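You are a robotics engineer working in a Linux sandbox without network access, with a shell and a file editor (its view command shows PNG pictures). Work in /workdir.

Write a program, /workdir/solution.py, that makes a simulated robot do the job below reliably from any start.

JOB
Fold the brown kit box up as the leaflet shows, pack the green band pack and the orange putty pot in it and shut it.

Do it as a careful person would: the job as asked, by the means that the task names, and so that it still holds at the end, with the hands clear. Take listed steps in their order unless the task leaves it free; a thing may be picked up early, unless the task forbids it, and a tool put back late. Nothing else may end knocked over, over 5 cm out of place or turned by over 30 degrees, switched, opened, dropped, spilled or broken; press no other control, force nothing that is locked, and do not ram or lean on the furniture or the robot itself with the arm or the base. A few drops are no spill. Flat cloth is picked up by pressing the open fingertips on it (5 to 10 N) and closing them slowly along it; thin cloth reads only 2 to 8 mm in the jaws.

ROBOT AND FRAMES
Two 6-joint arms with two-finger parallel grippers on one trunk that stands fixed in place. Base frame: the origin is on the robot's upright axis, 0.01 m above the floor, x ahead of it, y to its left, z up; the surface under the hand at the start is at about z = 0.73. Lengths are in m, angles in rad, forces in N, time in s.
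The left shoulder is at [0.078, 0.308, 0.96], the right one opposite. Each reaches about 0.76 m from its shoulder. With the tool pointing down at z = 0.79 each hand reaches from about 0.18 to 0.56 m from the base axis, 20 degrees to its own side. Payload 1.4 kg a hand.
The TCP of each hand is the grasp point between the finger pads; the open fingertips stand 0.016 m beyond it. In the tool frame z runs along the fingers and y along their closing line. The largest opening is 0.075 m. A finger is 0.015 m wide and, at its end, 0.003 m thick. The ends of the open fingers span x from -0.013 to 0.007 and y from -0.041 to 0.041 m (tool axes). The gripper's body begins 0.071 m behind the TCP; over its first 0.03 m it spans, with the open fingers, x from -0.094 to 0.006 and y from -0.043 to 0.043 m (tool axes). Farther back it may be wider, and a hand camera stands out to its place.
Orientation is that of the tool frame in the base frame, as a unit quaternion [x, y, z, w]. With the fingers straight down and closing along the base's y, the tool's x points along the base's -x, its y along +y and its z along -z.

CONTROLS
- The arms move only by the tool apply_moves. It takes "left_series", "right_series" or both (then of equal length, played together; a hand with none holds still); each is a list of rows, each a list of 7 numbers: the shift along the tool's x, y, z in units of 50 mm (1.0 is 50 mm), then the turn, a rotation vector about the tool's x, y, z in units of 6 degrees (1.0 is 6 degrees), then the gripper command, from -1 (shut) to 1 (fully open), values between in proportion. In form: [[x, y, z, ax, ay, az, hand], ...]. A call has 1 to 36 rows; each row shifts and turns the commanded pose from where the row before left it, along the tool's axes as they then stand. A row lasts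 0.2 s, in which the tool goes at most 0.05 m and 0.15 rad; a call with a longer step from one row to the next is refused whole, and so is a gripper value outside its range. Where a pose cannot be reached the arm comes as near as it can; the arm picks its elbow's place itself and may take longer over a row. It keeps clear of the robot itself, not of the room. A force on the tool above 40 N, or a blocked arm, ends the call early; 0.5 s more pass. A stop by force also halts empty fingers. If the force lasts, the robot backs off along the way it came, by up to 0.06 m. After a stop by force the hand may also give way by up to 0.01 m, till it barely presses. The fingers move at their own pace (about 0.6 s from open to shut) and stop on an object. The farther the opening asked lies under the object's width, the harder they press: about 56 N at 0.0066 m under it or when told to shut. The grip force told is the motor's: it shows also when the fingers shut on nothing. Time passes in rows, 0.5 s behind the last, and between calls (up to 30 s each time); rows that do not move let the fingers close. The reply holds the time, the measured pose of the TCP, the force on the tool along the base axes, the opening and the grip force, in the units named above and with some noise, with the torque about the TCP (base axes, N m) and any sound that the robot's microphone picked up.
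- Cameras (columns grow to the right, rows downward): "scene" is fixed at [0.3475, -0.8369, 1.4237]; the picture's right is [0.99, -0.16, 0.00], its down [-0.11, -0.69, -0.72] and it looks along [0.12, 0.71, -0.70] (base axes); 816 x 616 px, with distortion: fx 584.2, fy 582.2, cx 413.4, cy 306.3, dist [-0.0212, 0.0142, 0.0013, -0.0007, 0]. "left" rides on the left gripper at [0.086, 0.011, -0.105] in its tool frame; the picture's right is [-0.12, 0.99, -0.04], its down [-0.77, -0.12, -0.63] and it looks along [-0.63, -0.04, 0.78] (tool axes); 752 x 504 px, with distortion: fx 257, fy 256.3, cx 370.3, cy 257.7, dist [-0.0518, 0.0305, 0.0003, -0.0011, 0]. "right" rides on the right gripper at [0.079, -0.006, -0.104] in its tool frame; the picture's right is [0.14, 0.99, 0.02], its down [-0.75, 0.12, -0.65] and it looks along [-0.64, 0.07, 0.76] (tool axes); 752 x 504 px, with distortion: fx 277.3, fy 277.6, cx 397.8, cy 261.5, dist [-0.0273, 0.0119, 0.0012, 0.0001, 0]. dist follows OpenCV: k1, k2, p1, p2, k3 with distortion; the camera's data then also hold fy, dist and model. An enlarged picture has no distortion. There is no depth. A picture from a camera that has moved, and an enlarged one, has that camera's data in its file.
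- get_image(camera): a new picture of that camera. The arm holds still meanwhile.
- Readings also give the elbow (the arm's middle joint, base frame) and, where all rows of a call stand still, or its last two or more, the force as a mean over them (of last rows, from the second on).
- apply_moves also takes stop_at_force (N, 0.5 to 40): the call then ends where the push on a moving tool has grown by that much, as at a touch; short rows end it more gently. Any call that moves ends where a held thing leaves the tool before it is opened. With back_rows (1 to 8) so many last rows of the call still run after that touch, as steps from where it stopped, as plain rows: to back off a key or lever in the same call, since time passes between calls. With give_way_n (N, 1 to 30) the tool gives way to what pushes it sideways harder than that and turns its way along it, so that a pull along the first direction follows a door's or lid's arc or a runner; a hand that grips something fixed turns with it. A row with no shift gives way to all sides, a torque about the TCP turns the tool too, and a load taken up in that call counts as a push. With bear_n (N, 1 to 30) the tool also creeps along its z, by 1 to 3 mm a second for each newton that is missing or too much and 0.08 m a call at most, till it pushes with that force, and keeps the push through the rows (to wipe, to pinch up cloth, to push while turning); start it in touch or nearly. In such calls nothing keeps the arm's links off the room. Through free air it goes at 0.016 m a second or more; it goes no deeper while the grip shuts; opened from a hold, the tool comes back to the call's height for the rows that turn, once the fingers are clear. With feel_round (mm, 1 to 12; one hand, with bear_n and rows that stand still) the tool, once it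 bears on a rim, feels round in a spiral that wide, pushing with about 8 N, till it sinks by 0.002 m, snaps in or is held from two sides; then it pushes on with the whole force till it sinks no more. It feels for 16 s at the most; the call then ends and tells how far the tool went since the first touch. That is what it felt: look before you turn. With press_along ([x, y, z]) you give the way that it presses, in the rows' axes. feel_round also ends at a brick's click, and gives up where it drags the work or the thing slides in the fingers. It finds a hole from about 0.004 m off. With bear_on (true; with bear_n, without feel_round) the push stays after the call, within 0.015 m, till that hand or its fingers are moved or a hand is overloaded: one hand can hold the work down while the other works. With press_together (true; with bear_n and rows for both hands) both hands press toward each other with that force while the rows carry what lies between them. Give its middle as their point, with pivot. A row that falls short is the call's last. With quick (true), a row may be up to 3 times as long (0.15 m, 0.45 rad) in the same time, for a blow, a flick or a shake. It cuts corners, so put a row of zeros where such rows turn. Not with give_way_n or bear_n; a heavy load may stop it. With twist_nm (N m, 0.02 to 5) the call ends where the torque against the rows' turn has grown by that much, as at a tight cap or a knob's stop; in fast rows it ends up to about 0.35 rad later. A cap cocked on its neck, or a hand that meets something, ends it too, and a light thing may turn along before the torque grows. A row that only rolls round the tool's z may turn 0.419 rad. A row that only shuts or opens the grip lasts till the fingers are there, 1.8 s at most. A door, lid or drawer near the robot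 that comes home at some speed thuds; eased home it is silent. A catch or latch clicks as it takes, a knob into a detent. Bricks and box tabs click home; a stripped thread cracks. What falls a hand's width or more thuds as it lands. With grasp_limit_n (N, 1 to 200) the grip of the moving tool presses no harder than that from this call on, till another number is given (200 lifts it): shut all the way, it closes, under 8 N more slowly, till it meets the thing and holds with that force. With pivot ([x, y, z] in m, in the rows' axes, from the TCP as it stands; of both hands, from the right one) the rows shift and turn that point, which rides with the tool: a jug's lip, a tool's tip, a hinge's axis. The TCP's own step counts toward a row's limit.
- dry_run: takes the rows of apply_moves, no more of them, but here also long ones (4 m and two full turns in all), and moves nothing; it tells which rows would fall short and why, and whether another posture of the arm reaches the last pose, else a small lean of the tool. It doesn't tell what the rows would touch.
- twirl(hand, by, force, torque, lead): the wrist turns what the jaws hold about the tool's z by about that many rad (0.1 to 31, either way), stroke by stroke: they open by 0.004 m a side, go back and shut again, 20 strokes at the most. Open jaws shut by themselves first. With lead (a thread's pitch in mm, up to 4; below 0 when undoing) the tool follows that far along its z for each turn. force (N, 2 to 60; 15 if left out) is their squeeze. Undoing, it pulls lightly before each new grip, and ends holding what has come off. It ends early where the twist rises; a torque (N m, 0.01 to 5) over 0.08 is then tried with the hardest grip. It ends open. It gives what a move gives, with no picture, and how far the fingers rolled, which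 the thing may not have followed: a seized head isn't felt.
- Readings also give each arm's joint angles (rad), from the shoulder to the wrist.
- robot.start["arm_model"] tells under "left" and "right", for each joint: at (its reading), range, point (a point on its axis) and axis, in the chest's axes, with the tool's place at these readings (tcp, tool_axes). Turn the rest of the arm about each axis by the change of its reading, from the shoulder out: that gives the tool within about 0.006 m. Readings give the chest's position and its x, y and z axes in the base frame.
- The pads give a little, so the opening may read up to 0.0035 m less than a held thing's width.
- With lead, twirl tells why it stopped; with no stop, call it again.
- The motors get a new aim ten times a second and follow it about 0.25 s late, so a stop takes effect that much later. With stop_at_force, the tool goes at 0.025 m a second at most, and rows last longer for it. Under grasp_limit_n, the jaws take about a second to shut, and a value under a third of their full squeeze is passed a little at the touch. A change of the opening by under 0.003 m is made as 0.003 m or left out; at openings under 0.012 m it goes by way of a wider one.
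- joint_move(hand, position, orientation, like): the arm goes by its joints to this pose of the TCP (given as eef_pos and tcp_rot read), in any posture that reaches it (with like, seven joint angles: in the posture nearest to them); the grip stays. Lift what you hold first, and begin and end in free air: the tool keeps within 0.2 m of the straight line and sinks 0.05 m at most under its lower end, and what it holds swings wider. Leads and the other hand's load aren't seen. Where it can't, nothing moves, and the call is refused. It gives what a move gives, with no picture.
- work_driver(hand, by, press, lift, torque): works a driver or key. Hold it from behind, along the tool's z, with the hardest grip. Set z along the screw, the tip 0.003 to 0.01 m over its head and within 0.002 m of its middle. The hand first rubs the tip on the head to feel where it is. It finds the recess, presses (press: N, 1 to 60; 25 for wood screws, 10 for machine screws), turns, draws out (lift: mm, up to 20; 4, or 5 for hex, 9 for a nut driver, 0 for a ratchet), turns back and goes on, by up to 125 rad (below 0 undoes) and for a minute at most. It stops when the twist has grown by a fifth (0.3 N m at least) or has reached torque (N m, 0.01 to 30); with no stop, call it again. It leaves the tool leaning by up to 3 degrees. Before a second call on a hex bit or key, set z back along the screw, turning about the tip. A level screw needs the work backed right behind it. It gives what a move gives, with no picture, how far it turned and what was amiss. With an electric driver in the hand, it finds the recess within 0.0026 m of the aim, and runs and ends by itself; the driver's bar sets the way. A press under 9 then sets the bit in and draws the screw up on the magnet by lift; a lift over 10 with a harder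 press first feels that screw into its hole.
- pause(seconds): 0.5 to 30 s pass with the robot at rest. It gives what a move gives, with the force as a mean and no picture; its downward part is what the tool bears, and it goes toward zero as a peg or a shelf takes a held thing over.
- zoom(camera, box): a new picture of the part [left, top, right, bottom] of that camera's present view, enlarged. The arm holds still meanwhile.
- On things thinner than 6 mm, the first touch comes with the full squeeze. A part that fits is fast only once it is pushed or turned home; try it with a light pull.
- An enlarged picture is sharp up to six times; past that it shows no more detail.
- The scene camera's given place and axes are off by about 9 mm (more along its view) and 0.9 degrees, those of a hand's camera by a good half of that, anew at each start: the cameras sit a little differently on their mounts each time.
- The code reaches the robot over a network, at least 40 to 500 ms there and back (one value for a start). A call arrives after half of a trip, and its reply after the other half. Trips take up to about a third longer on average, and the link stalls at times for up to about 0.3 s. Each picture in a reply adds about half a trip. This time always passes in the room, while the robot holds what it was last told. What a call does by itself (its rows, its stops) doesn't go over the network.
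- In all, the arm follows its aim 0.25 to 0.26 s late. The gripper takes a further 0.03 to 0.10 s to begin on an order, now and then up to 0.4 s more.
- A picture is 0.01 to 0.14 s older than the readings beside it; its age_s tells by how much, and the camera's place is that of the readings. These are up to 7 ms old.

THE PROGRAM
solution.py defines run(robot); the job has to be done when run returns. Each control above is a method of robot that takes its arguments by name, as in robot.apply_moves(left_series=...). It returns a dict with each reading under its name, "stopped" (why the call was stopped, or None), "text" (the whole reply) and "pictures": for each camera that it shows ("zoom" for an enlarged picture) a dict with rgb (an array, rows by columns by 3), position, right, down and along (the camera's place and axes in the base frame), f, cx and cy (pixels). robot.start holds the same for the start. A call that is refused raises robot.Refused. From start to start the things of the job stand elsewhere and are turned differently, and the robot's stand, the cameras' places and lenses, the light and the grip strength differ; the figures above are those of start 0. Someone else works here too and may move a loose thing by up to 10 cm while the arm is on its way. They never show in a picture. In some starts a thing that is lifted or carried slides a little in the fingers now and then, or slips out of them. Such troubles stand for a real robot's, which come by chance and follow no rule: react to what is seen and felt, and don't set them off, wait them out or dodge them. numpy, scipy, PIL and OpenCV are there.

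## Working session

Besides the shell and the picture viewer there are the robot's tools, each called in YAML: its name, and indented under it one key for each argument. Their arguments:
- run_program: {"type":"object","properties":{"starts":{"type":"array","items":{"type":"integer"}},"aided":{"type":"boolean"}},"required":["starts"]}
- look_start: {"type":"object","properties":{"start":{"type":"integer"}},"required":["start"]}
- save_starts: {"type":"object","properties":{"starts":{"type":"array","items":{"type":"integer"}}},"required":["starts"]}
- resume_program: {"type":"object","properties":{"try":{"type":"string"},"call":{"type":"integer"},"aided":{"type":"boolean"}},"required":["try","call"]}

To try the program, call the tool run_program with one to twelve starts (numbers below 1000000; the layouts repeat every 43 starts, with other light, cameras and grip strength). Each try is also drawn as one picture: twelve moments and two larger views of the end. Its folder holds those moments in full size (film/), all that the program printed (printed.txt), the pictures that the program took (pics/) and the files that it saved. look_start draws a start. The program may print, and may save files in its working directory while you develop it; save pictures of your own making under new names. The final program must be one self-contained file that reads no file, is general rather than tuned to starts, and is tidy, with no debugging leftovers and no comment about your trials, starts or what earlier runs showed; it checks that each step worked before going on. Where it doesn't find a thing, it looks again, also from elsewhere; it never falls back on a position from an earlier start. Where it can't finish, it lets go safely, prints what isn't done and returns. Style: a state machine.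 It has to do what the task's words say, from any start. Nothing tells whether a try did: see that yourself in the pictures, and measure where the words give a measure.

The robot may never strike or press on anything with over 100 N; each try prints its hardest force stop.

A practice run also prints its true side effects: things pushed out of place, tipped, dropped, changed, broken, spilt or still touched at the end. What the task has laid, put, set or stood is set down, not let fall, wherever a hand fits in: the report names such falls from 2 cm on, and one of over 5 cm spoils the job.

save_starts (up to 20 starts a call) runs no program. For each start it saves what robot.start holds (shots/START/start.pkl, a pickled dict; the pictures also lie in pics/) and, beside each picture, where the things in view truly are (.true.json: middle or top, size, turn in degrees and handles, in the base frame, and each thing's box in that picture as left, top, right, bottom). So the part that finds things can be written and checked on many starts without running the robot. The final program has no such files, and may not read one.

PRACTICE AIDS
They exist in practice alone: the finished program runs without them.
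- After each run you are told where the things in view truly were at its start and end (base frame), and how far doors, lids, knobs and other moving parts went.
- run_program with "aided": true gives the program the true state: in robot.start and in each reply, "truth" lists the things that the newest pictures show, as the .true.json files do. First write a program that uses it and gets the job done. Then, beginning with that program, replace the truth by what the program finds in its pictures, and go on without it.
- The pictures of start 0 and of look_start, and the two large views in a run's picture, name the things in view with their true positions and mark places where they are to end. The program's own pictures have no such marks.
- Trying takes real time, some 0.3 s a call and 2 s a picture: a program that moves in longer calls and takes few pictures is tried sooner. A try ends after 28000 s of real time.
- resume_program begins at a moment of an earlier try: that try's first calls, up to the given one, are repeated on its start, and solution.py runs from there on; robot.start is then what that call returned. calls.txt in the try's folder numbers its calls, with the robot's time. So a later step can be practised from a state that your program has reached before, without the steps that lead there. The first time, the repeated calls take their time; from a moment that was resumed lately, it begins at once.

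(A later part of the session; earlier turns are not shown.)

```bash
cd /workdir && ls && wc -l src/*.py && cat mk && cat src/g_strokes.py
```

```text
A
B
F
FK
L
P
S
__pycache__
dev.py
ed.py
exp
fake.py
last
mk
montage.py
old
pics
runs
shots
solution.py
src
start0
tmp
   218 src/a_geom.py
    76 src/b_box.py
   250 src/c_belief.py
   232 src/d_fit.py
   220 src/e_room.py
   229 src/f_rig.py
   376 src/g_strokes.py
   561 src/h_skills.py
   242 src/i_table.py
   309 src/j_pack.py
   354 src/k_job.py
  3067 total
#!/bin/bash
cd /workdir; cat src/[a-z]_*.py exp/harness.py $1 > solution.py; echo "CK='$2'" >> solution.py; python3 -m py_compile solution.py


# ----------------------------------------------------------------------------
# Strokes: where a hand is, in the box's frame, at each angle of the panel that it folds
# ----------------------------------------------------------------------------

PLAY = 4 * MM
FINGER = 3 * MM
AJAR = 0.04
FRONT = ("front", "rim", "inner")
FRONT_EARS = ("near front ear", "far front ear")
ROLLED = {"front": 89, "rim": 57, "inner": 122, "near": 88, "far": 88, "near front ear": 90, "far front ear": 90}
COVER = ("back", "lid", "flap")
LID = ("lid",)


class Plan:
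    """A way to use a hand: the panels that its fingers may touch, distances of its own to be kept,
    and further poses and openings that the other hand must leave room for."""

    touching, spare, poses = (), (), ()


class Still(Plan):
    """A shut hand that stays where it is."""

    cost, spare = 0, [AMPLE]

    def __init__(self, hand, pose):
        self.hand, self.poses = hand, [(pose, SHUT)]

    def __repr__(self):
        return "Still"

    def stands(self, box):
        return []


class Hold(Plan):
    """Shut fingers that press flat card onto the table."""

    height, gap, rise = HALF_CARD, SHUT, 0.03

    def __init__(self, hand, force, folds, x, y, yaw, lean_x, lean_y):
        self.folds = folds
        rot = spin((-lean_y, lean_x, 0), 1) @ attitude(yaw)
        self.hand, self.force, self.spot, self.tip = hand, force, np.array([x, y, 0]), lowest_tip(rot)
        self.local = tip_pose(self.spot + self.height * Z, rot, self.tip)
        self.cost = (5 + (lean_x ** 2 + lean_y ** 2) / 160) * MM

    def __repr__(self):
        return f"Hold {self.hand} {(self.spot[:2]*1000).round()} lean {np.degrees(-self.local[:2,2]).round()} x {self.local[:2,0]}"

    def hover(self, box):
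        return shifted(box @ self.local, self.rise * Z), self.gap

    def stands(self, box):
        yield box @ self.local, self.gap, (), pressing(self.hand, box @ self.local, -self.force * Z, self.tip)
        yield *self.hover(box), ()
        if self.folds:
            yield box @ self.local, SHUT, self.folds


class Pin(Hold):
    """Parted fingers, leaning away from a cloth, slide off the flap, gather the cloth and press it onto the table."""

    gap, rise, touching = 0.06, 0.05, ("cloth",)

    def __init__(self, start, length, *attitude):
        super().__init__("right", 10, (), *start, *attitude)
        self.length = length

    def stands(self, box):
        return [*super().stands(box), (box @ shifted(self.local, -self.length * Y), self.gap, ())]


class Peer(Plan):
    """An open hand that shows its camera a target from above."""

    def __init__(self, hand, target, turn, sway, height, back, lean, higher):
        way = unit((target - SHOULDER[hand]) * [1, 1, 0])
        bearing = bearing_of(way)
        rot = spin(way, sway) @ attitude(bearing + turn, bearing + 180, lean)
        self.hand, self.pose = hand, tip_pose(target - way * back + (height + higher) * Z, rot)
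        self.cost = (abs(back) + higher) / 10 + abs(lean) * 0.1 * MM

    def __repr__(self):
        return "Peer"

    def stands(self, box):
        return [(self.pose, OPEN, ())]


class Stroke(Plan):
    """The jaws stand across the hinge of a base panel; the outer finger is the one beyond it."""

    radius = 38 * MM
    pushes = 0.0
    berth, lift = 8 * MM, 0.04

    def __init__(self, stages, base, hand, flip, pitch, along):
        self.stages, self.base, self.hand, self.flip, self.along = stages, PANELS[base], hand, flip, along
        across = flip * self.base.outward
        self.upright = spin(self.base.outward, pitch) @ np.array([np.cross(Z, across), across, -Z]).T
        self.cost = pitch ** 2 / 130 * MM + abs(along) * 0.03
        self.text = f"{type(self).__name__} {hand} {base} at{along*1000:.0f} f{flip:.0f} p{pitch:.0f}"

    def __repr__(self):
        return self.text + f" g{(getattr(self,'gap',0) or 0)*1000:.0f}"

    def attitude(self, lean):
        return spin(self.base.axis, lean) @ self.upright

    def outer_tip(self, gap):
        return lowest_tip(self.upright, self.flip * gap / 2)

    def inner_tip(self, gap):
        return self.outer_tip(-gap)

    def command(self, box, angle, force):
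        """The pose and opening under which the working finger pushes with this force."""
        point, rot, gap, way = self.station(angle)
        pose = box @ tip_pose(point + way * [1, 1, 0] * PLAY * min(force, 1), rot, self.tip(gap))
        return pressing(self.hand, pose, box[:3, :3] @ way * force, self.tip(gap)), gap

    def clear(self, box, angle, back, up=0.0):
        """The pose and opening with the working finger drawn back from the card."""
        point, rot, gap, way = self.station(angle)
        return box @ tip_pose(point - unit(way * [1, 1, 0]) * back + up * Z, rot, self.tip(gap)), gap

    def stands(self, box):
        for angle, force in self.stages:
            yield *self.clear(box, angle, 0), self.angles(angle), self.command(box, angle, force)[0]
        for stand in (self.hover(box, 0), self.hover(box)):
            yield *stand, self.angles(self.stages[0][0])

    def hover(self, box, up=0.035):
        return self.clear(box, self.stages[0][0], self.berth, up)

    def progress(self, box, pose, gap, near):
        tip, angles = apply(inverse(box) @ pose, self.tip(gap)), near + np.arange(-40, 21)
        misses = [np.linalg.norm(point + way * [1, 1, 0] * PLAY - tip)
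                  for point, _, _, way in map(self.station, angles)]
        return angles[np.argmin(misses)], min(misses)


class Push(Stroke):
    """The outer finger carries the edge of the last of some hinged panels up and over."""

    def __init__(self, stages, hinges, keys, depth, hand, flip, pitch, along, gap, lean=-7):
        super().__init__(stages, hinges[-1], hand, flip, pitch, along)
        self.lean, self.gap, self.hinges, self.depth = lean, gap, hinges, depth
        self.pushes = stages[0][1]
        self.keys, self.tip = np.array(keys, float), self.outer_tip
        self.touching = hinges + tuple(name for name in PANELS if name.endswith(" ear") and PANELS[name].parent in hinges)
        if hinges == LID:
            self.touching, self.berth, self.lift = COVER, 25 * MM, 0.1

    def angles(self, angle):
        return {name: np.interp(angle, self.keys.sum(1), key) for name, key in zip(self.hinges, self.keys.T)}

    def station(self, angle):
        pose, rot = panel_frame(self.hinges[-1], self.angles(angle)), self.attitude(self.lean)
        edge = apply(pose, self.base.spot(self.base.length, self.along, -HALF_CARD))
        depth = np.interp(angle, (60, 90), (min(self.depth, 14 * MM), 14 * MM))
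        point = edge - depth * spin(self.base.axis, max(angle, 90 + self.lean)) @ self.base.outward
        return point, rot, self.gap, spin(self.base.axis, max(angle, 90 - angle / 3)) @ Z


class Prise(Push):
    """The outer fingertip presses against the cut edge of flat card and lifts it by friction."""

    def station(self, angle):
        return *super().station(angle)[:3], spin(self.base.axis, 90 + max(angle - 16, -angle / 4)) @ Z


class Poke(Stroke):
    """The tips of shut fingers follow the outside of back wall, lid and flap; the keys' numbers stand for angles.

    A key is a panel, the tips' distances in mm from its hinge and off its outer face, the three
    angles, the hand's lean to the front and its force.
    """

    touching = COVER + FRONT

    def __init__(self, keys, gap, hand, flip, pitch, along, sway):
        super().__init__([(number, key[-1]) for number, key in enumerate(keys)], "lid", hand, flip, pitch, along)
        self.keys, self.gap, self.sway = keys, gap, sway
        self.cost += abs(along) * 0.3 + sway ** 2 * 10 * MM
        self.text += f' s{sway:.1f}'

    def tip(self, gap):
        return TIP - self.flip * gap / 2 * Y

    def between(self, number, column):
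        first = min(int(number), len(self.keys) - 2)
        a, b = (np.array(column(key), float) for key in self.keys[first:first + 2])
        return a + (b - a) * (number - first)

    def angles(self, number):
        return dict(zip(COVER, self.between(number, lambda key: key[3])))

    def station(self, number):
        def spot(key):
            pose = panel_frame(key[0], self.angles(number))
            point = apply(pose, PANELS[key[0]].spot(key[1] * MM, 0, -key[2] * MM - HALF_CARD - FINGER))
            return point + self.along * X, pose[:3, 2]

        point, way = self.between(number, spot)
        lean = self.between(number, lambda key: key[4])
        return point, self.attitude(lean) @ spin(Y, self.sway * (abs(lean) - 30)), self.gap, way

    def hover(self, box, up=0.035):
        return self.clear(box, 0, 0, up)

    def leg(self, first, last):
        """The stages from one key to another."""
        return [(number, self.between(number, lambda key: key[5])) for number in np.arange(first, last + 0.1, 0.25)]


class Tuck(Stroke):
    """The straight edge of the outer finger takes an ear round; it starts low, to spare the side."""

    radius = 42 * MM

    def __init__(self, stages, ear, side_angle, hand, pitch, lean, turn, gap):
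        self.name, self.ear, self.side = ear, PANELS[ear], PANELS[ear].parent
        flip = PANELS[self.side].axis @ self.ear.outward
        super().__init__(stages, self.side, hand, flip, flip * pitch, 0.0)
        self.touching, self.tip, self.side_angle = (ear, self.side), self.outer_tip, side_angle
        self.lean, self.gap, self.turned = lean, gap, spin(Z, -flip * turn) @ self.upright
        self.cost += abs(turn) * 0.2 * MM + (lean + 9) * MM + 0.3 * (gap - AJAR)
        self.text += f" t{turn:.0f} l{lean:.0f}"

    def angles(self, angle):
        rest = self.side_angle
        sides = rest, min(rest + 7, 96), min(rest + 5, 91.5), min(rest, 91.5)
        return {self.side: np.interp(angle, (0, 15, 60, 100), sides), self.name: angle}

    def station(self, angle):
        pose = panel_frame(self.name, self.angles(angle))
        way, outward = pose[:3, 2], pose[:3, :3] @ self.ear.outward
        rot = spin(self.base.axis, np.interp(angle, (110, 155), (self.lean, 9))) @ self.turned
        height = np.interp(angle, (20, 60, 125, 155), (20 * MM, 28 * MM, 18 * MM, 14 * MM))
        length = (0.048 - height) / -rot[2, 2]
        edge = np.array([(0.007, self.flip * back * (FINGER + 0.2 * up), TIP[2] - up)
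                         for up in (length, 0) for back in (0, 1)])
        edge = (edge - self.tip(0)) @ rot.T
        spot = apply(pose, self.ear.spot(self.radius, 0, -HALF_CARD) + 20 * MM * self.base.outward)
        point = np.linalg.solve([way, outward, Z], [way @ spot - (edge @ way).max(),
                                                    outward @ (spot - edge[0]), height])
        return point, rot, self.gap, way

    def hover(self, box, up=0.06):
        overhang = min(up, 0.035) / np.tan(np.radians(min(self.side_angle, 90)))
        return self.clear(box, self.stages[0][0], 11 * MM + overhang, up)


class Roll(Push):
    """The inner finger takes the inner wall over and down while the outer one backs the front wall."""

    def __init__(self, stages, keys, hand, flip, pitch, along, lean):
        super().__init__(stages, FRONT, keys, None, hand, flip, pitch, along, None, lean)
        self.tip, self.touching = self.inner_tip, FRONT + FRONT_EARS
        self.berth = np.interp(stages[0][0], (35, 75), (21, 8)) * MM

    def station(self, angle):
        pose = panel_frame("inner", self.angles(angle))
        lean = self.lean * np.interp(angle, (90, 150, 180, 235, 268), (0.5, 1, 1, 0.45, 0))
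        across = spin(self.base.axis, lean) @ Y
        radius = np.interp(angle, (100, 150, 215, 250), (29, 39, 39, 30)) * MM
        point = apply(pose, self.base.spot(radius, self.along, -HALF_CARD))
        point = point + across * np.interp(angle - lean, (150, 200), (FINGER, 0))
        wall = PANELS["front"].hinge[1] + HALF_CARD + np.interp(angle, (90, 150, 200, 250), (50 * MM, 25 * MM, 14 * MM, 3 * MM))
        wall = max(wall, apply(pose, self.base.hinge)[1] + 6 * MM)
        way = spin(self.base.axis, np.clip(min(self.angles(angle)["front"] + 100, 180), angle - 30, 1.5 * angle - 45)) @ Z
        return point, self.attitude(lean), np.clip((wall - point[1]) / across[1], 13 * MM, OPEN), way


class Unroll(Stroke):
    """Shut fingers push a half-rolled wall open by its edge and press it flat; the keys' numbers stand for angles."""

    touching, gap = FRONT + FRONT_EARS, SHUT

    def __init__(self, now, hand, flip, pitch, along):
        super().__init__(list(enumerate((1, 2, 3, 3, 7))), "inner", hand, flip, pitch, along)
        self.keys, self.tip = np.array([now, (now[0] / 2, *now[1:]), (0, *now[1:]), (0, 10, 40), (0, 0, 0)]), self.outer_tip

    def angles(self, number):
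        return {name: np.interp(number, range(5), key) for name, key in zip(FRONT, self.keys.T)}

    def station(self, number):
        edge = apply(panel_frame("inner", self.angles(number)), self.base.spot(self.base.length, self.along, HALF_CARD))
        way = spin(X, np.interp(number, (2, 3, 4), (0, -25, -90))) @ Y
        return edge - 14 * MM * np.cross(X, way) - 2 * FINGER * way[1] * Y, self.upright, SHUT, way


class Clasp(Stroke):
    """The jaws pinch the rolled wall together."""

    gap = 0.03

    def __init__(self, hand, flip, pitch, along):
        super().__init__((), "inner", hand, flip, pitch, along)
        self.touching, self.pitch = FRONT + FRONT_EARS, pitch

    def pose(self, box, up=0.0):
        return box @ tip_pose((self.along, 78 * MM, 32 * MM + up), self.attitude(-1))

    def hover(self, box, up=0.055):
        return self.pose(box, up), self.gap

    def stands(self, box):
        return [(self.pose(box, up), 0.02, ROLLED) for up in (0, 0.04)]


class Chock(Hold):
    """Shut fingers stand on the floor against the foot of the inner wall."""

    def __init__(self, hand, force, x, *attitude):
        super().__init__(hand, force, (), x, 0.06, *attitude)
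        fingers = apply(self.local, hand_parts(SHUT)[:2])
        self.cost = self.cost / 3 + 3 * max(fingers[..., 1].max() - fingers[:, :4, 1].max(), 0)

    def stands(self, box):
        return [(shifted(pose, -5 * MM * box[:3, 1]), gap, ROLLED, *commands) for pose, gap, _, *commands in super().stands(box)]


class Press(Hold):
    """The flat ends of shut fingers press on the ridge of the rolled wall."""

    height = 57.5 * MM

    def __init__(self, hand, x, *attitude):
        super().__init__(hand, 27, (), x, 0.075, *attitude)
        rot = self.local[:3, :3]
        self.touching, self.tip, self.local = FRONT + FRONT_EARS, TIP, tip_pose(self.spot + self.height * Z, rot)
        breadth = np.abs(rot[1, :2]) @ (11 * MM, 2 * FINGER)
        self.cost = self.cost / 2 + 4 * (12.6 * MM - breadth) + 0.1 * max(-rot[1, 2] - 0.09, 0)


class Grip(Stroke):
    """The jaws hold a wall upright by its faces."""

    def __init__(self, angles, wall, hand, flip, pitch, along):
        super().__init__((), wall, hand, flip, pitch, along)
        self.wall, self.touching, self.overhang = wall, (wall,), 30 * MM * np.cos(np.radians(angles[wall]))

    def pose(self, box, out=0.0, up=0.0):
        return box @ tip_pose(self.base.spot(out, self.along, 26 * MM + up), self.upright)

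    def hover(self, box, up=0.045):
        return self.pose(box, self.overhang, up), AJAR

    def stands(self, box):
        return [(*self.hover(box, up), ()) for up in (0, 0.045)]


class Clamp(Stroke):
    """The jaws hold the box by the top of its finished front wall, leaning away from the lid."""

    touching = FRONT + FRONT_EARS
    force, tip, gap, rise = 3, TIP, 0.032, 0.04

    def __init__(self, folds, hand, flip, pitch, along, lean):
        super().__init__((), "front", hand, flip, pitch, along)
        self.folds, self.spot = folds, np.array([along, 78 * MM, 42 * MM])
        self.local = tip_pose(self.spot, self.attitude(-lean))
        self.cost += lean * 0.3 * MM
        self.text += f" l{lean:.0f}"

    def hover(self, box):
        return shifted(box @ self.local, self.rise * Z), self.gap

    def stands(self, box):
        return [(box @ self.local, self.gap, self.folds), (*self.hover(box), ())]
```

```bash
cd /workdir && cat src/h_skills.py
```

```text
# ----------------------------------------------------------------------------
# Handling card
# ----------------------------------------------------------------------------

PITCH = (-38, 38)
SIGNS = (1, -1)
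ON_FLOOR = (-65, 65), (-65, 65)
ON_LID = (-65, 65), (-230, -160)
ANYWHERE = (-76, 76), (-200, 170)
ELASTIC = 11.5
EARS_BENT_BACK = -12
ANY_COVER = {"back": (8, 22, 36, 50, 64, 78, 89), "lid": (16, 31, 46, 61, 76, 90)}
ROLLING = [(74, 40, 15), (84, 48, 20), (88, 50, 42), (88, 45, 82), (90, 55, 125)]
UNROLLED = {"front": (13, 27, 41, 54), "rim": (24,), "inner": (15, 35, 55, 73)}
LET_GO = {"front": (27, 41, 54, 88), "rim": (35, 75), "inner": (20, 45, 68, 104)}


def off_line(stroke, hold):
    """The cost of the turning moment that a stroke's first push has about the holding fingers."""
    return abs((hold.spot - stroke.base.spot(0, stroke.along)) @ stroke.base.axis) * 0.025 * stroke.pushes


class Hands(Rig):
    """The ways in which the robot handles the box."""

    keep = 0.64

    def __init__(self, robot):
        super().__init__(robot)
        self.rehearsed = []

    def choose(self, *search):
        if self.rehearsed:
            log('planned', *self.rehearsed[0])
            return self.rehearsed.pop(0)
        room, plans = roomiest(*search)
        if room < TIGHT:
            raise NoRoom("the hands have no room for the next step")
        return plans

    def families(self, kind, given, choices, bounds, boxes=None):
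        """The families of plans of a kind: one for each combination of the choices."""
        boxes = [self.belief.box] if boxes is None else boxes

        @functools.lru_cache
        def spaces(hand, touching):
            return [self.space(hand, touching, True, box) for box in boxes]

        def stands(plan):
            return ((space, *stand) for space in spaces(plan.hand, plan.touching) for stand in plan.stands(space.box))

        return [(functools.partial(kind, *given, *choice), bounds, stands) for choice in itertools.product(*choices)]

    def holds(self, area, force, folds, kind=Hold):
        """The ways to hold the box down within an area, given in mm, among them the present hold."""
        area, found = np.array(area) * MM, []
        for hand in HANDS:
            way = area.mean(1) - apply(inverse(self.belief.box), SHOULDER[hand])[:2]
            bearing = bearing_of(way)
            lean = -unit(way) * np.interp(np.linalg.norm(way), (0.42, 0.65), (0, 30))
            bounds = [*area, (bearing - 120, bearing + 120), *((mid - 35, mid + 35) for mid in lean)]
            found += self.families(kind, (hand, force, folds), [], bounds)
        if self.hold and (np.abs(self.hold.spot[:2] - area.mean(1)) < np.ptp(area, axis=1) / 2 + MM).all():
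            self.hold.cost, self.hold.force, self.hold.folds = 0, force, folds
            found += self.families(lambda: self.hold, (), [], [])
        return found

    def home_in(self, hand, place):
        """Brings a hand to a place that is given relative to the box, and looks till it is there."""
        for _ in range(3):
            pose, gap = place(self.belief.box)
            self.travel(hand, pose, gap)
            self.look(hand)
            if np.linalg.norm(apply(place(self.belief.box)[0], TIP) - apply(pose, TIP)) < 6 * MM:
                return
        raise Trouble("the hand does not find its place over the box")

    def take_places(self, strokes, area, force, folds=()):
        """Chooses a stroke, holds the box down for it and brings the other hand over its start."""
        stroke, hold = self.choose(strokes, self.holds(area, force, folds), off_line)
        if hold is not self.hold:
            self.lift_off()
            self.hold_down(hold)
        self.home_in(stroke.hand, stroke.hover)
        return stroke

    def hold_down(self, hold):
        hand = hold.hand
        self.park(OTHER[hand])
        self.home_in(hand, hold.hover)
        self.land(hand, self.belief.box @ hold.local)
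        self.felt_height(hand, hold.tip, hold.height, 11 * MM)
        self.hold, hold.pose = hold, self.belief.box @ hold.local
        self.move(hand, [self.brace(0 * Z)], 0.01)
        self.where(hand)
        self.belief.loosen_box(3 * MM, 1)

    def brace(self, push):
        """The holding hand's command against a push that is given in the box's frame."""
        hold = self.hold
        force = -0.7 * self.belief.box[:3, :3] @ (push * [1, 1, 0]) - hold.force * Z
        return pressing(hold.hand, hold.pose, force, hold.tip)

    def lift_off(self):
        if self.hold:
            hold, self.hold = self.hold, None
            pose = self.pose(hold.hand)
            self.move(hold.hand, [pose, hold.gap, hold.gap, shifted(pose, (hold.rise + 0.01) * Z)], 0.015)
            self.belief.loosen_box(4 * MM, 1.5)

    def lower(self, stroke):
        """Brings the fingers down beside the card."""
        hand, box = stroke.hand, self.belief.box
        trim = self.settle(hand, stroke.hover(box)[0])
        self.move(hand, [shifted(stroke.hover(box, up)[0], trim) for up in (0.03, 0)], 0.015, stop_at_force=GUARD)
        log('lowered', round(self.lag(hand)[2] * 1000))
        if self.lag(hand)[2] > 10 * MM:
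            raise Trouble("the fingers came down on the card")

    def work(self, stroke, stages, step=0.012):
        """Runs a stroke through these angles and forces, with the holding hand bracing against it."""
        box, rows = self.belief.box, []
        for angle, force in stages:
            rows.append({stroke.hand: stroke.command(box, angle, force),
                         self.hold.hand: self.brace(stroke.station(angle)[3] * force)})
        self.move_together(rows, step)

    def drive(self, stroke, angle, goal, force):
        """Takes a stroke on to the goal, pushing harder as long as the finger falls behind."""
        hand, most = stroke.hand, 2.5 * force + 1
        for _ in range(int((goal - angle) / 6) + 6):
            aim = min(angle + 16, goal)
            self.work(stroke, [((angle + aim) / 2, force), (aim, force)])
            angle, miss = stroke.progress(self.belief.box, self.pose(hand), self.gap(hand), aim)
            log('drive', round(aim), round(angle), round(force, 1), round(miss * 1000))
            ang(self,hand)
            if angle > goal - 3 or miss > 0.4 * stroke.radius:
                break
            force = np.clip(force + 150 * stroke.radius * np.radians(aim - angle), 0, most)
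        return min(angle, goal), force

    def ease_off(self, stroke, angle, force, rest):
        """Lets the crease set, follows the card back to where it rests, and lifts the hand."""
        self.call("pause", seconds=4)
        self.where(stroke.hand)
        ang(self,stroke.hand)
        self.work(stroke, [(angle + (rest - angle) * share, min(force, 3) * (1 - share))
                           for share in np.linspace(0.1, 1, 7)], 0.02)
        self.move(stroke.hand, [stroke.clear(self.belief.box, rest, 10 * MM, up) for up in (0, stroke.lift)], 0.02)
        self.belief.loosen_box(4 * MM, 2)

    def rests(self, peaks):
        """Where creases come to rest after being folded to these angles."""
        return {name: max(angle - ELASTIC, 0) * self.keep for name, angle in peaks.items()}

    def pushes(self, kind, stages, hinges, keys, depth=0.0):
        panel = PANELS[hinges[-1]]
        edge = [(p - panel.hinge) @ panel.axis for p in panel.outline
                if (p - panel.hinge) @ panel.outward > panel.length - MM]
        along = (-0.015, 0.015) if hinges == FRONT else (min(edge) + 18 * MM, max(edge) - 18 * MM)
        return self.families(kind, (stages, hinges, keys, depth), [HANDS, SIGNS], [PITCH, along, (0.055 if hinges == LID else AJAR, OPEN)])

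    def prise(self, hinges, keys, spots, force, peak=42):
        stages = [(angle, force) for angle in np.linspace(0, peak, 7)]
        stroke = self.take_places(self.pushes(Prise, stages[::6], hinges, keys), spots, 18 if hinges == LID else 24)
        hand, belief = stroke.hand, self.belief
        self.land(hand, stroke.hover(belief.box, 0)[0])
        tip = stroke.tip(stroke.gap)
        self.felt_height(hand, tip, -HALF_CARD)
        inward = -stroke.base.outward
        for back, push in ((7 * MM, 0), (2 * MM, 1.5), (-PLAY, 3), (-PLAY, 6), (-PLAY, force + 1)):
            pose = stroke.clear(belief.box, 0, back)[0]
            self.move_together([{hand: pressing(hand, pose, belief.box[:3, :3] @ (push * inward - 0.6 * force * Z), tip),
                                 OTHER[hand]: self.brace(push * inward)}], 0.01)
        self.where(hand)
        self.expected = stroke.angles(peak * 0.36)
        self.work(stroke, stages[:3], 0.008)
        self.work(stroke, stages[3:], 0.02)
        reached, _ = stroke.progress(belief.box, self.pose(hand), self.gap(hand), peak + 36)
        self.expected = self.rests(stroke.angles(reached))
        self.ease_off(stroke, *stages[-1], peak * 0.36)
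        self.look(hand)

    def push(self, hinges, keys, spots, peak, force=7.5):
        belief = self.belief
        start = sum(belief.angles[name] for name in hinges)
        panel = PANELS[hinges[-1]]
        depth = apply(panel_frame(hinges[-1], belief.angles), panel.spot(panel.length))[2] - 2 * MM
        stages = [(start, force), (max(start, 90), 4), (peak, 4)]
        stroke = self.take_places(self.pushes(Push, stages, hinges, keys, depth), spots, 24)
        self.lower(stroke)
        self.expected = self.rests(stroke.angles(peak))
        self.expected.update({name: EARS_BENT_BACK for name in stroke.touching if name.endswith(" ear")})
        if start < 60:
            self.work(stroke, [(angle, np.interp(angle, (25, 60), (force, force * 0.6)))
                               for angle in np.linspace(start, 60, 8)])
        self.where(stroke.hand)
        ang(self,stroke.hand)
        angle, force = self.drive(stroke, max(start, 60), peak, force * 0.45)
        self.ease_off(stroke, angle, force, sum(self.rests(stroke.angles(angle)).values()))
        self.look(stroke.hand)
        return angle

    def tuck(self, ear, spots, peak):
        belief, side = self.belief, PANELS[ear].parent
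        start = belief.angles[ear]
        stages = [(start, 1), (max(start, 45), 2), (95, 1.5), (peak, 1.5)]
        strokes = self.families(Tuck, (stages, ear, belief.angles[side]), [HANDS],
                                [(-30, 25), (-9, -2), (-20, 30), (AJAR, OPEN)])
        stroke = self.take_places(strokes, spots, 18)
        self.lower(stroke)
        self.expected = {ear: ANY_ANGLE}
        if start < 50:
            self.work(stroke, [(angle, 1.5) for angle in np.linspace(start, 50, 8)], 0.012)
        self.where(stroke.hand)
        ang(self,stroke.hand)
        angle, force = self.drive(stroke, max(start, 50), peak, 1.2)
        self.ease_off(stroke, angle, force, self.rests({ear: angle})[ear])
        belief.expect(side, min(belief.angles[side], 81), 6)
        self.look(*HANDS)
        return angle

    def roll(self, spots):
        """Rolls the inner wall over the ears, and keeps it there till its tabs have clicked."""
        belief = self.belief
        clasp, chock = self.choose(
            self.families(Clasp, ("left",), [SIGNS], [(-20, 20), (-0.025, 0.025)]),
            self.families(Chock, ("right", 15), [], [(-0.065, 0.065), (-180, 180), (-35, 35), (-45, -10)]))
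        now = np.array([belief.angles[name] for name in FRONT])
        taut = np.minimum(now / self.keep + ELASTIC, ROLLING[-1])
        keys = [now, taut] + [np.maximum(taut, key) for key in ROLLING if (key > taut).any()]
        given = [(sum(now), 1), (150, 3), (185, 3), (270, 0)], keys, clasp.hand, clasp.flip, clasp.pitch, clasp.along
        stroke = self.take_places(self.families(Roll, given, [], [(-16, -8)]), spots, 18)
        self.lower(stroke)
        before = belief.angles
        try:
            self.roll_over(stroke, sum(now), np.clip(sum(taut), 150, 185))
            self.move_together([{clasp.hand: (clasp.pose(belief.box), 0.012), chock.hand: self.brace(0 * Z)}],
                               0.008, grasp_limit_n=35)
            self.pinch(clasp)
            self.clinch(clasp, chock)
        finally:
            for name in ROLLED:
                belief.expect(name, before[name], 4)
            self.note_tabs()
        self.look(*HANDS)

    def note_tabs(self):
        """After a click the front of the box is finished; without one the wall may have sprung open."""
        self.expected = {} if self.clicked else LET_GO
        if self.clicked:
            self.locked = tuple(ROLLED)
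            for name in ROLLED:
                self.belief.expect(name, {"rim": 81, "inner": 99}.get(name, 89.5), 0.5)

    def roll_over(self, stroke, start, taut):
        """Takes the inner wall down between the sides; where it jams on the ears, it eases off and tries harder."""
        hand, box = stroke.hand, self.belief.box
        self.work(stroke, [(angle, np.interp(angle, (start, taut), (1, 3))) for angle in np.linspace(start, taut, 9)])
        self.where(hand)
        fine(self,hand,*ROLLED)
        for most in (14, 18, 22, 25):
            angle, force = taut, 3.5
            while angle < 240 and force < most:
                aim = angle + 12
                self.work(stroke, [(aim, force)], 0.008)
                angle, miss = stroke.progress(box, shifted(self.pose(hand), 0.35 * MM * force * Z), self.gap(hand), aim)
                log('drive', round(aim), round(angle), round(force, 1), round(miss * 1000))
                ang(self,hand)
                if miss > 16 * MM:
                    raise Trouble("the finger has slipped off the inner wall")
                force = max(force + 0.3 * (aim - angle - 3), 1)
            fine(self,hand,*ROLLED)
            if angle >= 240:
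                return
            self.work(stroke, [(angle, 3), (170, 1), (155, 0), (155, 0)], 0.008)
            self.where(hand)
            taut = 150
        raise Trouble("the inner wall jams")

    def unroll(self, spots):
        """Opens a half-rolled wall, which would drag the ears along if it were raised as it is."""
        now = [self.belief.angles[name] for name in FRONT]
        stroke = self.take_places(self.families(Unroll, (now,), [HANDS, SIGNS], [PITCH, (-0.015, 0.015)]), spots, 20)
        self.lower(stroke)
        self.expected = UNROLLED
        self.work(stroke, stroke.stages)
        self.call("pause", seconds=4)
        fine(self,stroke.hand,*ROLLED)
        self.move(stroke.hand, [stroke.clear(self.belief.box, 4, -0.02, up) for up in (0.025, 0.08)], 0.015)
        self.belief.loosen_box(4 * MM, 2)
        self.look(stroke.hand)

    def pinch(self, clasp):
        hand = clasp.hand
        for name, value in ROLLED.items():
            self.belief.expect(name, value, 2)
        self.move(hand, [SHUT, SHUT, SHUT], grasp_limit_n=35)
        self.where(hand)
        fine(self,hand,*ROLLED)
        if not 4 * MM < self.gap(hand) < 21 * MM or np.linalg.norm(self.lag(hand)) > 18 * MM:
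            raise Trouble("the jaws do not hold the rolled wall")

    def bear_down(self, hand, pose, forces):
        self.move(hand, [pressing(hand, shifted(pose, -0.2 * MM * force * Z), -force * Z) for force in forces], 0.008)

    def come_over(self, plan):
        """Brings a hand over its place while the other one hides much of the box."""
        self.travel(plan.hand, *plan.hover(self.belief.box))
        with contextlib.suppress(Unseen):
            self.look(plan.hand)

    def presses(self, hands):
        return self.families(Press, (), [hands], [(-0.06, 0.06), (-180, 180), (-30, 30), (-10, 20)])

    def wedge(self, chock, push, down, others=()):
        """Pushes at the foot of the inner wall: from the floor, or without a downward force from just above it."""
        hand, box = chock.hand, self.belief.box
        ahead = min(apply(inverse(box) @ self.pose(hand), chock.tip)[1] - chock.spot[1], 16 * MM) + 2 * MM
        pose = box @ shifted(chock.local, (0, ahead, 0 if down else 7 * MM))
        self.move_together([{hand: pressing(hand, pose, push * box[:3, 1] - down * Z, chock.tip), **dict(others)}], 0.008)

    def seat(self, clasp, chock):
        """Pushes the foot of the inner wall home against the pinching hand, and treads on the floor behind it."""
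        hand, pose = clasp.hand, self.pose(clasp.hand)
        foot = apply(inverse(pose) @ self.belief.box, chock.spot)

        def shove(push, down=0):
            self.wedge(chock, push, down, {hand: pressing(hand, pose, -push * self.belief.box[:3, 1], foot)})
            self.where(*HANDS)

        for push in (2, 5, 8, 11, 14, 6, 14):
            shove(push)
            if push >= 8 and self.gap(hand) < 10.3 * MM:
                break
        fine(self,hand,*FRONT)
        for push, down in ((6, 0), (6, 5), (6, chock.force), (3, chock.force)):
            shove(push, down)
        self.move(hand, [pose, 0.013, 0.013, clasp.gap, clasp.gap, shifted(pose, 0.055 * Z)], 0.02)
        self.belief.loosen_box(4 * MM, 2)

    def clinch(self, clasp, chock):
        """One hand keeps the foot of the inner wall in while the other presses the tabs into their slots."""
        belief, hand, other = self.belief, clasp.hand, chock.hand
        self.lift_off()
        self.come_over(chock)
        self.land(other, belief.box @ chock.local)
        for again in range(3):
            if again:
                self.come_over(clasp)
                self.move(hand, [clasp.hover(belief.box, up) for up in (0.04, 0)], 0.01)
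                self.pinch(clasp)
            self.seat(clasp, chock)
            press, _ = self.choose(self.presses([hand] * 2), self.families(Still, (other, self.pose(other)), [], []))
            self.come_over(press)
            fine(self,hand,*FRONT)
            pose = self.land(hand, belief.box @ press.local)
            self.bear_down(hand, pose, (6, 12, 20, press.force))
            self.where(hand, other)
            fine(self,hand,*FRONT)
            for push, down in ((6, 1), (9, 0), (9, 5), (1, 5), (5, chock.force)):
                if not self.clicked:
                    self.wedge(chock, push, down)
                    fine(self,hand,*FRONT)
            self.move(hand, [pose, press.hover(belief.box)], 0.012)
            belief.loosen_box(5 * MM, 2)
            if self.clicked:
                break
        self.move(other, [self.pose(other), shifted(chock.hover(belief.box)[0], -8 * MM * belief.box[:3, 1])], 0.008)

    def press_home(self):
        """Presses on a rolled wall whose tabs stand in their slots but have not clicked."""
        press, = self.choose(self.presses(HANDS))
        hand, belief = press.hand, self.belief
        self.lift_off()
        self.park(OTHER[hand])
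        self.home_in(hand, press.hover)
        pose = self.land(hand, belief.box @ press.local)
        try:
            self.bear_down(hand, pose, (6, 12, 20, press.force, 15, press.force + 2))
            self.move(hand, [pose, press.hover(belief.box)], 0.012)
        finally:
            self.note_tabs()
        self.look(hand)

    def pokes(self, keys, hand, gap=SHUT):
        return self.families(Poke, (keys, gap, hand), [(-1, -1)], [PITCH, (-0.03, 0.03), (-0.7, 0.7)])

    def follow(self, poke, first, last, step=0.015):
        self.move(poke.hand, [poke.command(self.belief.box, *stage) for stage in poke.leg(first, last)], step)

    def raise_back(self):
        """Swings the lid up from under its edge, slides down behind it and pushes the back wall upright."""
        belief = self.belief
        now = *_, flap = [belief.angles[name] for name in COVER]
        _, y, z = apply(panel_frame("lid", belief.angles), PANELS["flap"].hinge) / MM
        lean = np.interp(sum(now), (65, 95), (-46, -32))
        keys = [("floor", y - 32, -max(z - 18, 12), now, lean + 7, 0), ("lid", 140, 17, now, lean, 1.5),
                ("lid", 134, 10, (4, 30, flap), lean - 2, 1), ("lid", 131, 0, (14, 34, flap), -50, 0.6),
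                ("lid", 131, 0, (19, 37, flap), -62, 0.4), ("lid", 30, 0, (22, 46, flap), -62, 0.5),
                ("lid", 8, 0, (55, 32, flap), -58, 1), ("back", 44, 0, (72, 28, flap), -50, 1.5),
                ("back", 44, -4, (91, 28, flap), -35, 3), ("back", 50, 0, (55, 25, flap), -55, 0),
                ("floor", -200, -65, (45, 22, flap), -45, 0)]
        poke, clamp = self.choose(self.pokes(keys, "right"), self.families(
            Clamp, ({"back": 91, "lid": 29}, "left"), [SIGNS], [PITCH, (-0.05, 0.05), (0, 30)]))
        self.lift_off()
        self.park("right")
        self.home_in("left", clamp.hover)
        clamp.pose = shifted(belief.box @ clamp.local, self.settle("left", clamp.hover(belief.box)[0]))
        self.move("left", [clamp.pose, SHUT, SHUT], 0.012, grasp_limit_n=8)
        self.hold = clamp
        self.home_in("right", poke.hover)
        self.lower(poke)
        self.expected = {"back": 42, "lid": 22}
        self.follow(poke, 0, 5)
        fine(self,'right',*COVER)
        self.follow(poke, 5, 8)
        self.call("pause", seconds=4)
        fine(self,'right',*COVER)
        self.follow(poke, 8, 10)
        self.lift_off()
        belief.loosen_box(8 * MM, 3)
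        self.look("left", "right")

    def shut_lid(self):
        """One hand brings the lid over, with a finger behind the box; the other stops the box and bends the flap in."""
        belief = self.belief
        now = *_, flap = [belief.angles[name] for name in COVER]
        over, bent, entered, caught, home = (90, 65, flap), (90, 65, 115), (90, 77, 107), (90, 85, 99), (90, 91, 90)
        lean = np.clip(sum(now[:2]) - 118, -62, -36)
        back_keys = [("lid", 70, 25, now, lean, 0), ("lid", 70, 0, now, lean, 0.3),
                     ("lid", 60, 0, (86, max(now[1], 44), flap), -36, 1), ("lid", 56, 0, (90, 61, flap), -35, 1),
                     ("lid", 70, 0, over, -33, 0.8), ("lid", 70, 0, entered, -28, 2.5), ("lid", 70, 0, caught, -24, 4),
                     ("lid", 70, 0, home, -20, 6), ("lid", 70, 60, home, -20, 0)]
        front_keys = [("floor", 100, -44, now, 33, 0), ("floor", 86, -44, over, 35, 0), ("floor", 118, -65, over, 30, 0),
                      ("flap", 28, 15, over, 25, 0), ("flap", 28, 0, over, 25, 0.5), ("flap", 28, 0, bent, 30, 2.5),
                      ("flap", 23, 0, entered, 30, 2.5), ("flap", 6, 0, caught, 30, 1.5), ("flap", 0, 25, caught, 25, 0),
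                      ("flap", -25, 20, caught, 25, 0), ("lid", 135, 22, caught, 25, 0), ("lid", 135, 0, home, 25, 6),
                      ("lid", 135, 40, home, 25, 0)]
        back, = self.choose(self.pokes(back_keys, "right", OPEN))
        front, = self.choose(self.pokes(front_keys, "left"))
        self.park("right")
        self.home_in("left", front.hover)
        self.lower(front)
        self.follow(front, 0, 1)
        self.home_in("right", lambda box: back.hover(box, 0.012))
        aside = [front.clear(belief.box, 2, 0, up) for up in (0, 0.085)]
        try:
            self.follow(back, 0, 4)
            self.where(*HANDS)
            self.move("left", aside, 0.015)
            self.enter_flap(back, front, self.poise_lid(back, front))
            self.follow(back, 6, 7, 0.008)
            fine(self,'left',*COVER)
            self.follow(front, 8, 11, 0.008)
            self.where(*HANDS)
            fine(self,'left',*COVER)
            self.follow(front, 11, 12)
            self.follow(back, 7, 8, 0.01)
        finally:
            belief.loosen_box(8 * MM, 3)
            for name, angle in zip(COVER, (60, 45, flap)):
                belief.expect(name, angle, 5)
            self.move("left", aside[1:], 0.015)
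            self.move("right", [back.clear(belief.box, number, 0, 0.02) for number in (3, 2, 0)], 0.015)

    def poise_lid(self, back, front):
        """Holds the lid at the height at which its flap clears the front wall; gives the shift that this takes."""
        belief, over, trim = self.belief, back.angles(4), 0 * Z
        for _ in range(4):
            for name, angle in over.items():
                belief.expect(name, angle, 2 if name == "back" else 5)
            belief.loosen_box(6 * MM, 2)
            self.home_in("left", lambda box: front.clear(box, 3, 0, 0.035))
            short = sum(over[name] - belief.angles[name] for name in COVER[:2])
            if abs(short) < 2.5:
                return trim
            trim = np.clip(trim - np.radians(short) * 0.06 * Z, -0.02, 0.02)
            self.move("right", [shifted(back.command(belief.box, 4, 0.8)[0], trim)], 0.01)
        raise Trouble("the lid does not come to the right height")

    def enter_flap(self, back, front, trim):
        box = self.belief.box

        def backing(number, push):
            pose, _ = back.command(box, *back.leg(number, number)[0])
            return pressing("right", shifted(pose, trim), 0.7 * push * box[:3, 1])

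        for key in range(3, 8):
            self.move_together([{"left": front.command(box, number, force), "right": backing(np.clip(number - 1, 4, 6), force)}
                                for number, force in front.leg(key, key + 1)], 0.008)
            self.where(*HANDS)
            ang(self,'left')

    def grips(self, walls, stand):
        return self.families(Grip, (self.belief.angles,), [walls, HANDS, SIGNS], [(-48, 48), (-0.055, 0.055)],
                             [self.belief.box, self.belief.box_at(stand)])

    def grip_wall(self, grip):
        self.lift_off()
        self.park(OTHER[grip.hand])
        self.home_in(grip.hand, grip.hover)
        box = self.belief.box
        self.move(grip.hand, [grip.hover(box, 0.04), grip.hover(box, 0), (grip.pose(box), SHUT), SHUT], 0.015, grasp_limit_n=30)
        self.where(grip.hand)

    def slide(self, grip, stand):
        box, goal = self.belief.box, self.belief.box_at(stand)
        self.move(grip.hand, [grip.pose(blend(box, goal, share), 0, 2 * MM) for share in np.linspace(0, 1, 6)], 0.012)
        self.where(*HANDS)
        goal = shifted(goal, self.lag(grip.hand) * [1, 1, 0])
        self.move(grip.hand, [grip.pose(goal), grip.hover(goal, 0), AJAR, grip.hover(goal, 0.06)], 0.012)
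        self.belief.expect_box(*goal[:2, 3], stand[2], 6 * MM, 3)
        if self.belief.angles[grip.wall] < 82:
            self.expected = {grip.wall: 84}

    def shift(self, walls, stand):
        """Slides the box to another stand by one of its upright walls."""
        grip, = self.choose(self.grips(walls, stand))
        self.grip_wall(grip)
        self.slide(grip, stand)
        self.look(grip.hand, "scene")

    def draw_out(self, walls, covered, stand):
        """Draws the blank from under a cloth that lies on these points, while the other hand keeps the cloth in place."""
        belief, way = self.belief, self.belief.box[:3, 1]
        x, y, _ = apply(inverse(belief.box), covered).T
        spot = np.clip(x[y >= np.median(y)].mean(), -0.06, 0.06), y.max() + 8 * MM
        pins = self.families(Pin, (spot, np.ptp(y) + 20 * MM), [], [(60, 120), (-5, 5), (15, 40)])
        pin, grip = self.choose(pins, self.grips(walls, stand))
        hand = pin.hand
        self.grip_wall(grip)
        self.home_in(hand, pin.hover)
        start = shifted(self.land(hand, belief.box @ pin.local), 2 * MM * Z)
        end = shifted(start, -pin.length * way)
        pinning = pressing(hand, shifted(end, -4 * MM * Z), -pin.force * Z)
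        self.move(hand, [start, end, SHUT, SHUT, pinning], 0.006, grasp_limit_n=30)
        self.where(hand)
        fine(self,hand,'flap')
        self.slide(grip, stand)
        fine(self,hand,'flap')
        self.move(hand, [end, pin.gap, pin.gap, pin.gap, *(shifted(start, up * Z) for up in (5 * MM, 0.08))], 0.012)
        self.look(grip.hand, "scene")

    def viewpoint(self, hand, target, turn, sway, height):
        peer, = self.choose(self.families(Peer, (hand, target, turn, sway, height), [], [(-0.05, 0.2), (5, 38), (0, 0.08)]))
        return peer.pose

    def calibrate(self, hand):
        self.park(OTHER[hand])
        views = []
        for spot, turn, sway, height in (((0, 0, 0), 70, 15, 0.16), ((0.04, 0, 0), 0, 0, 0.19),
                                         ((0.06, 0.04, 0), -70, -15, 0.1)):
            self.travel(hand, self.viewpoint(hand, apply(self.belief.box, spot), turn, sway, height), OPEN)
            views.append(self.picture(hand))
        find_fingertips(self.belief, hand, views)
        for view in views:
            self.take_in([view], {})
        return views
```

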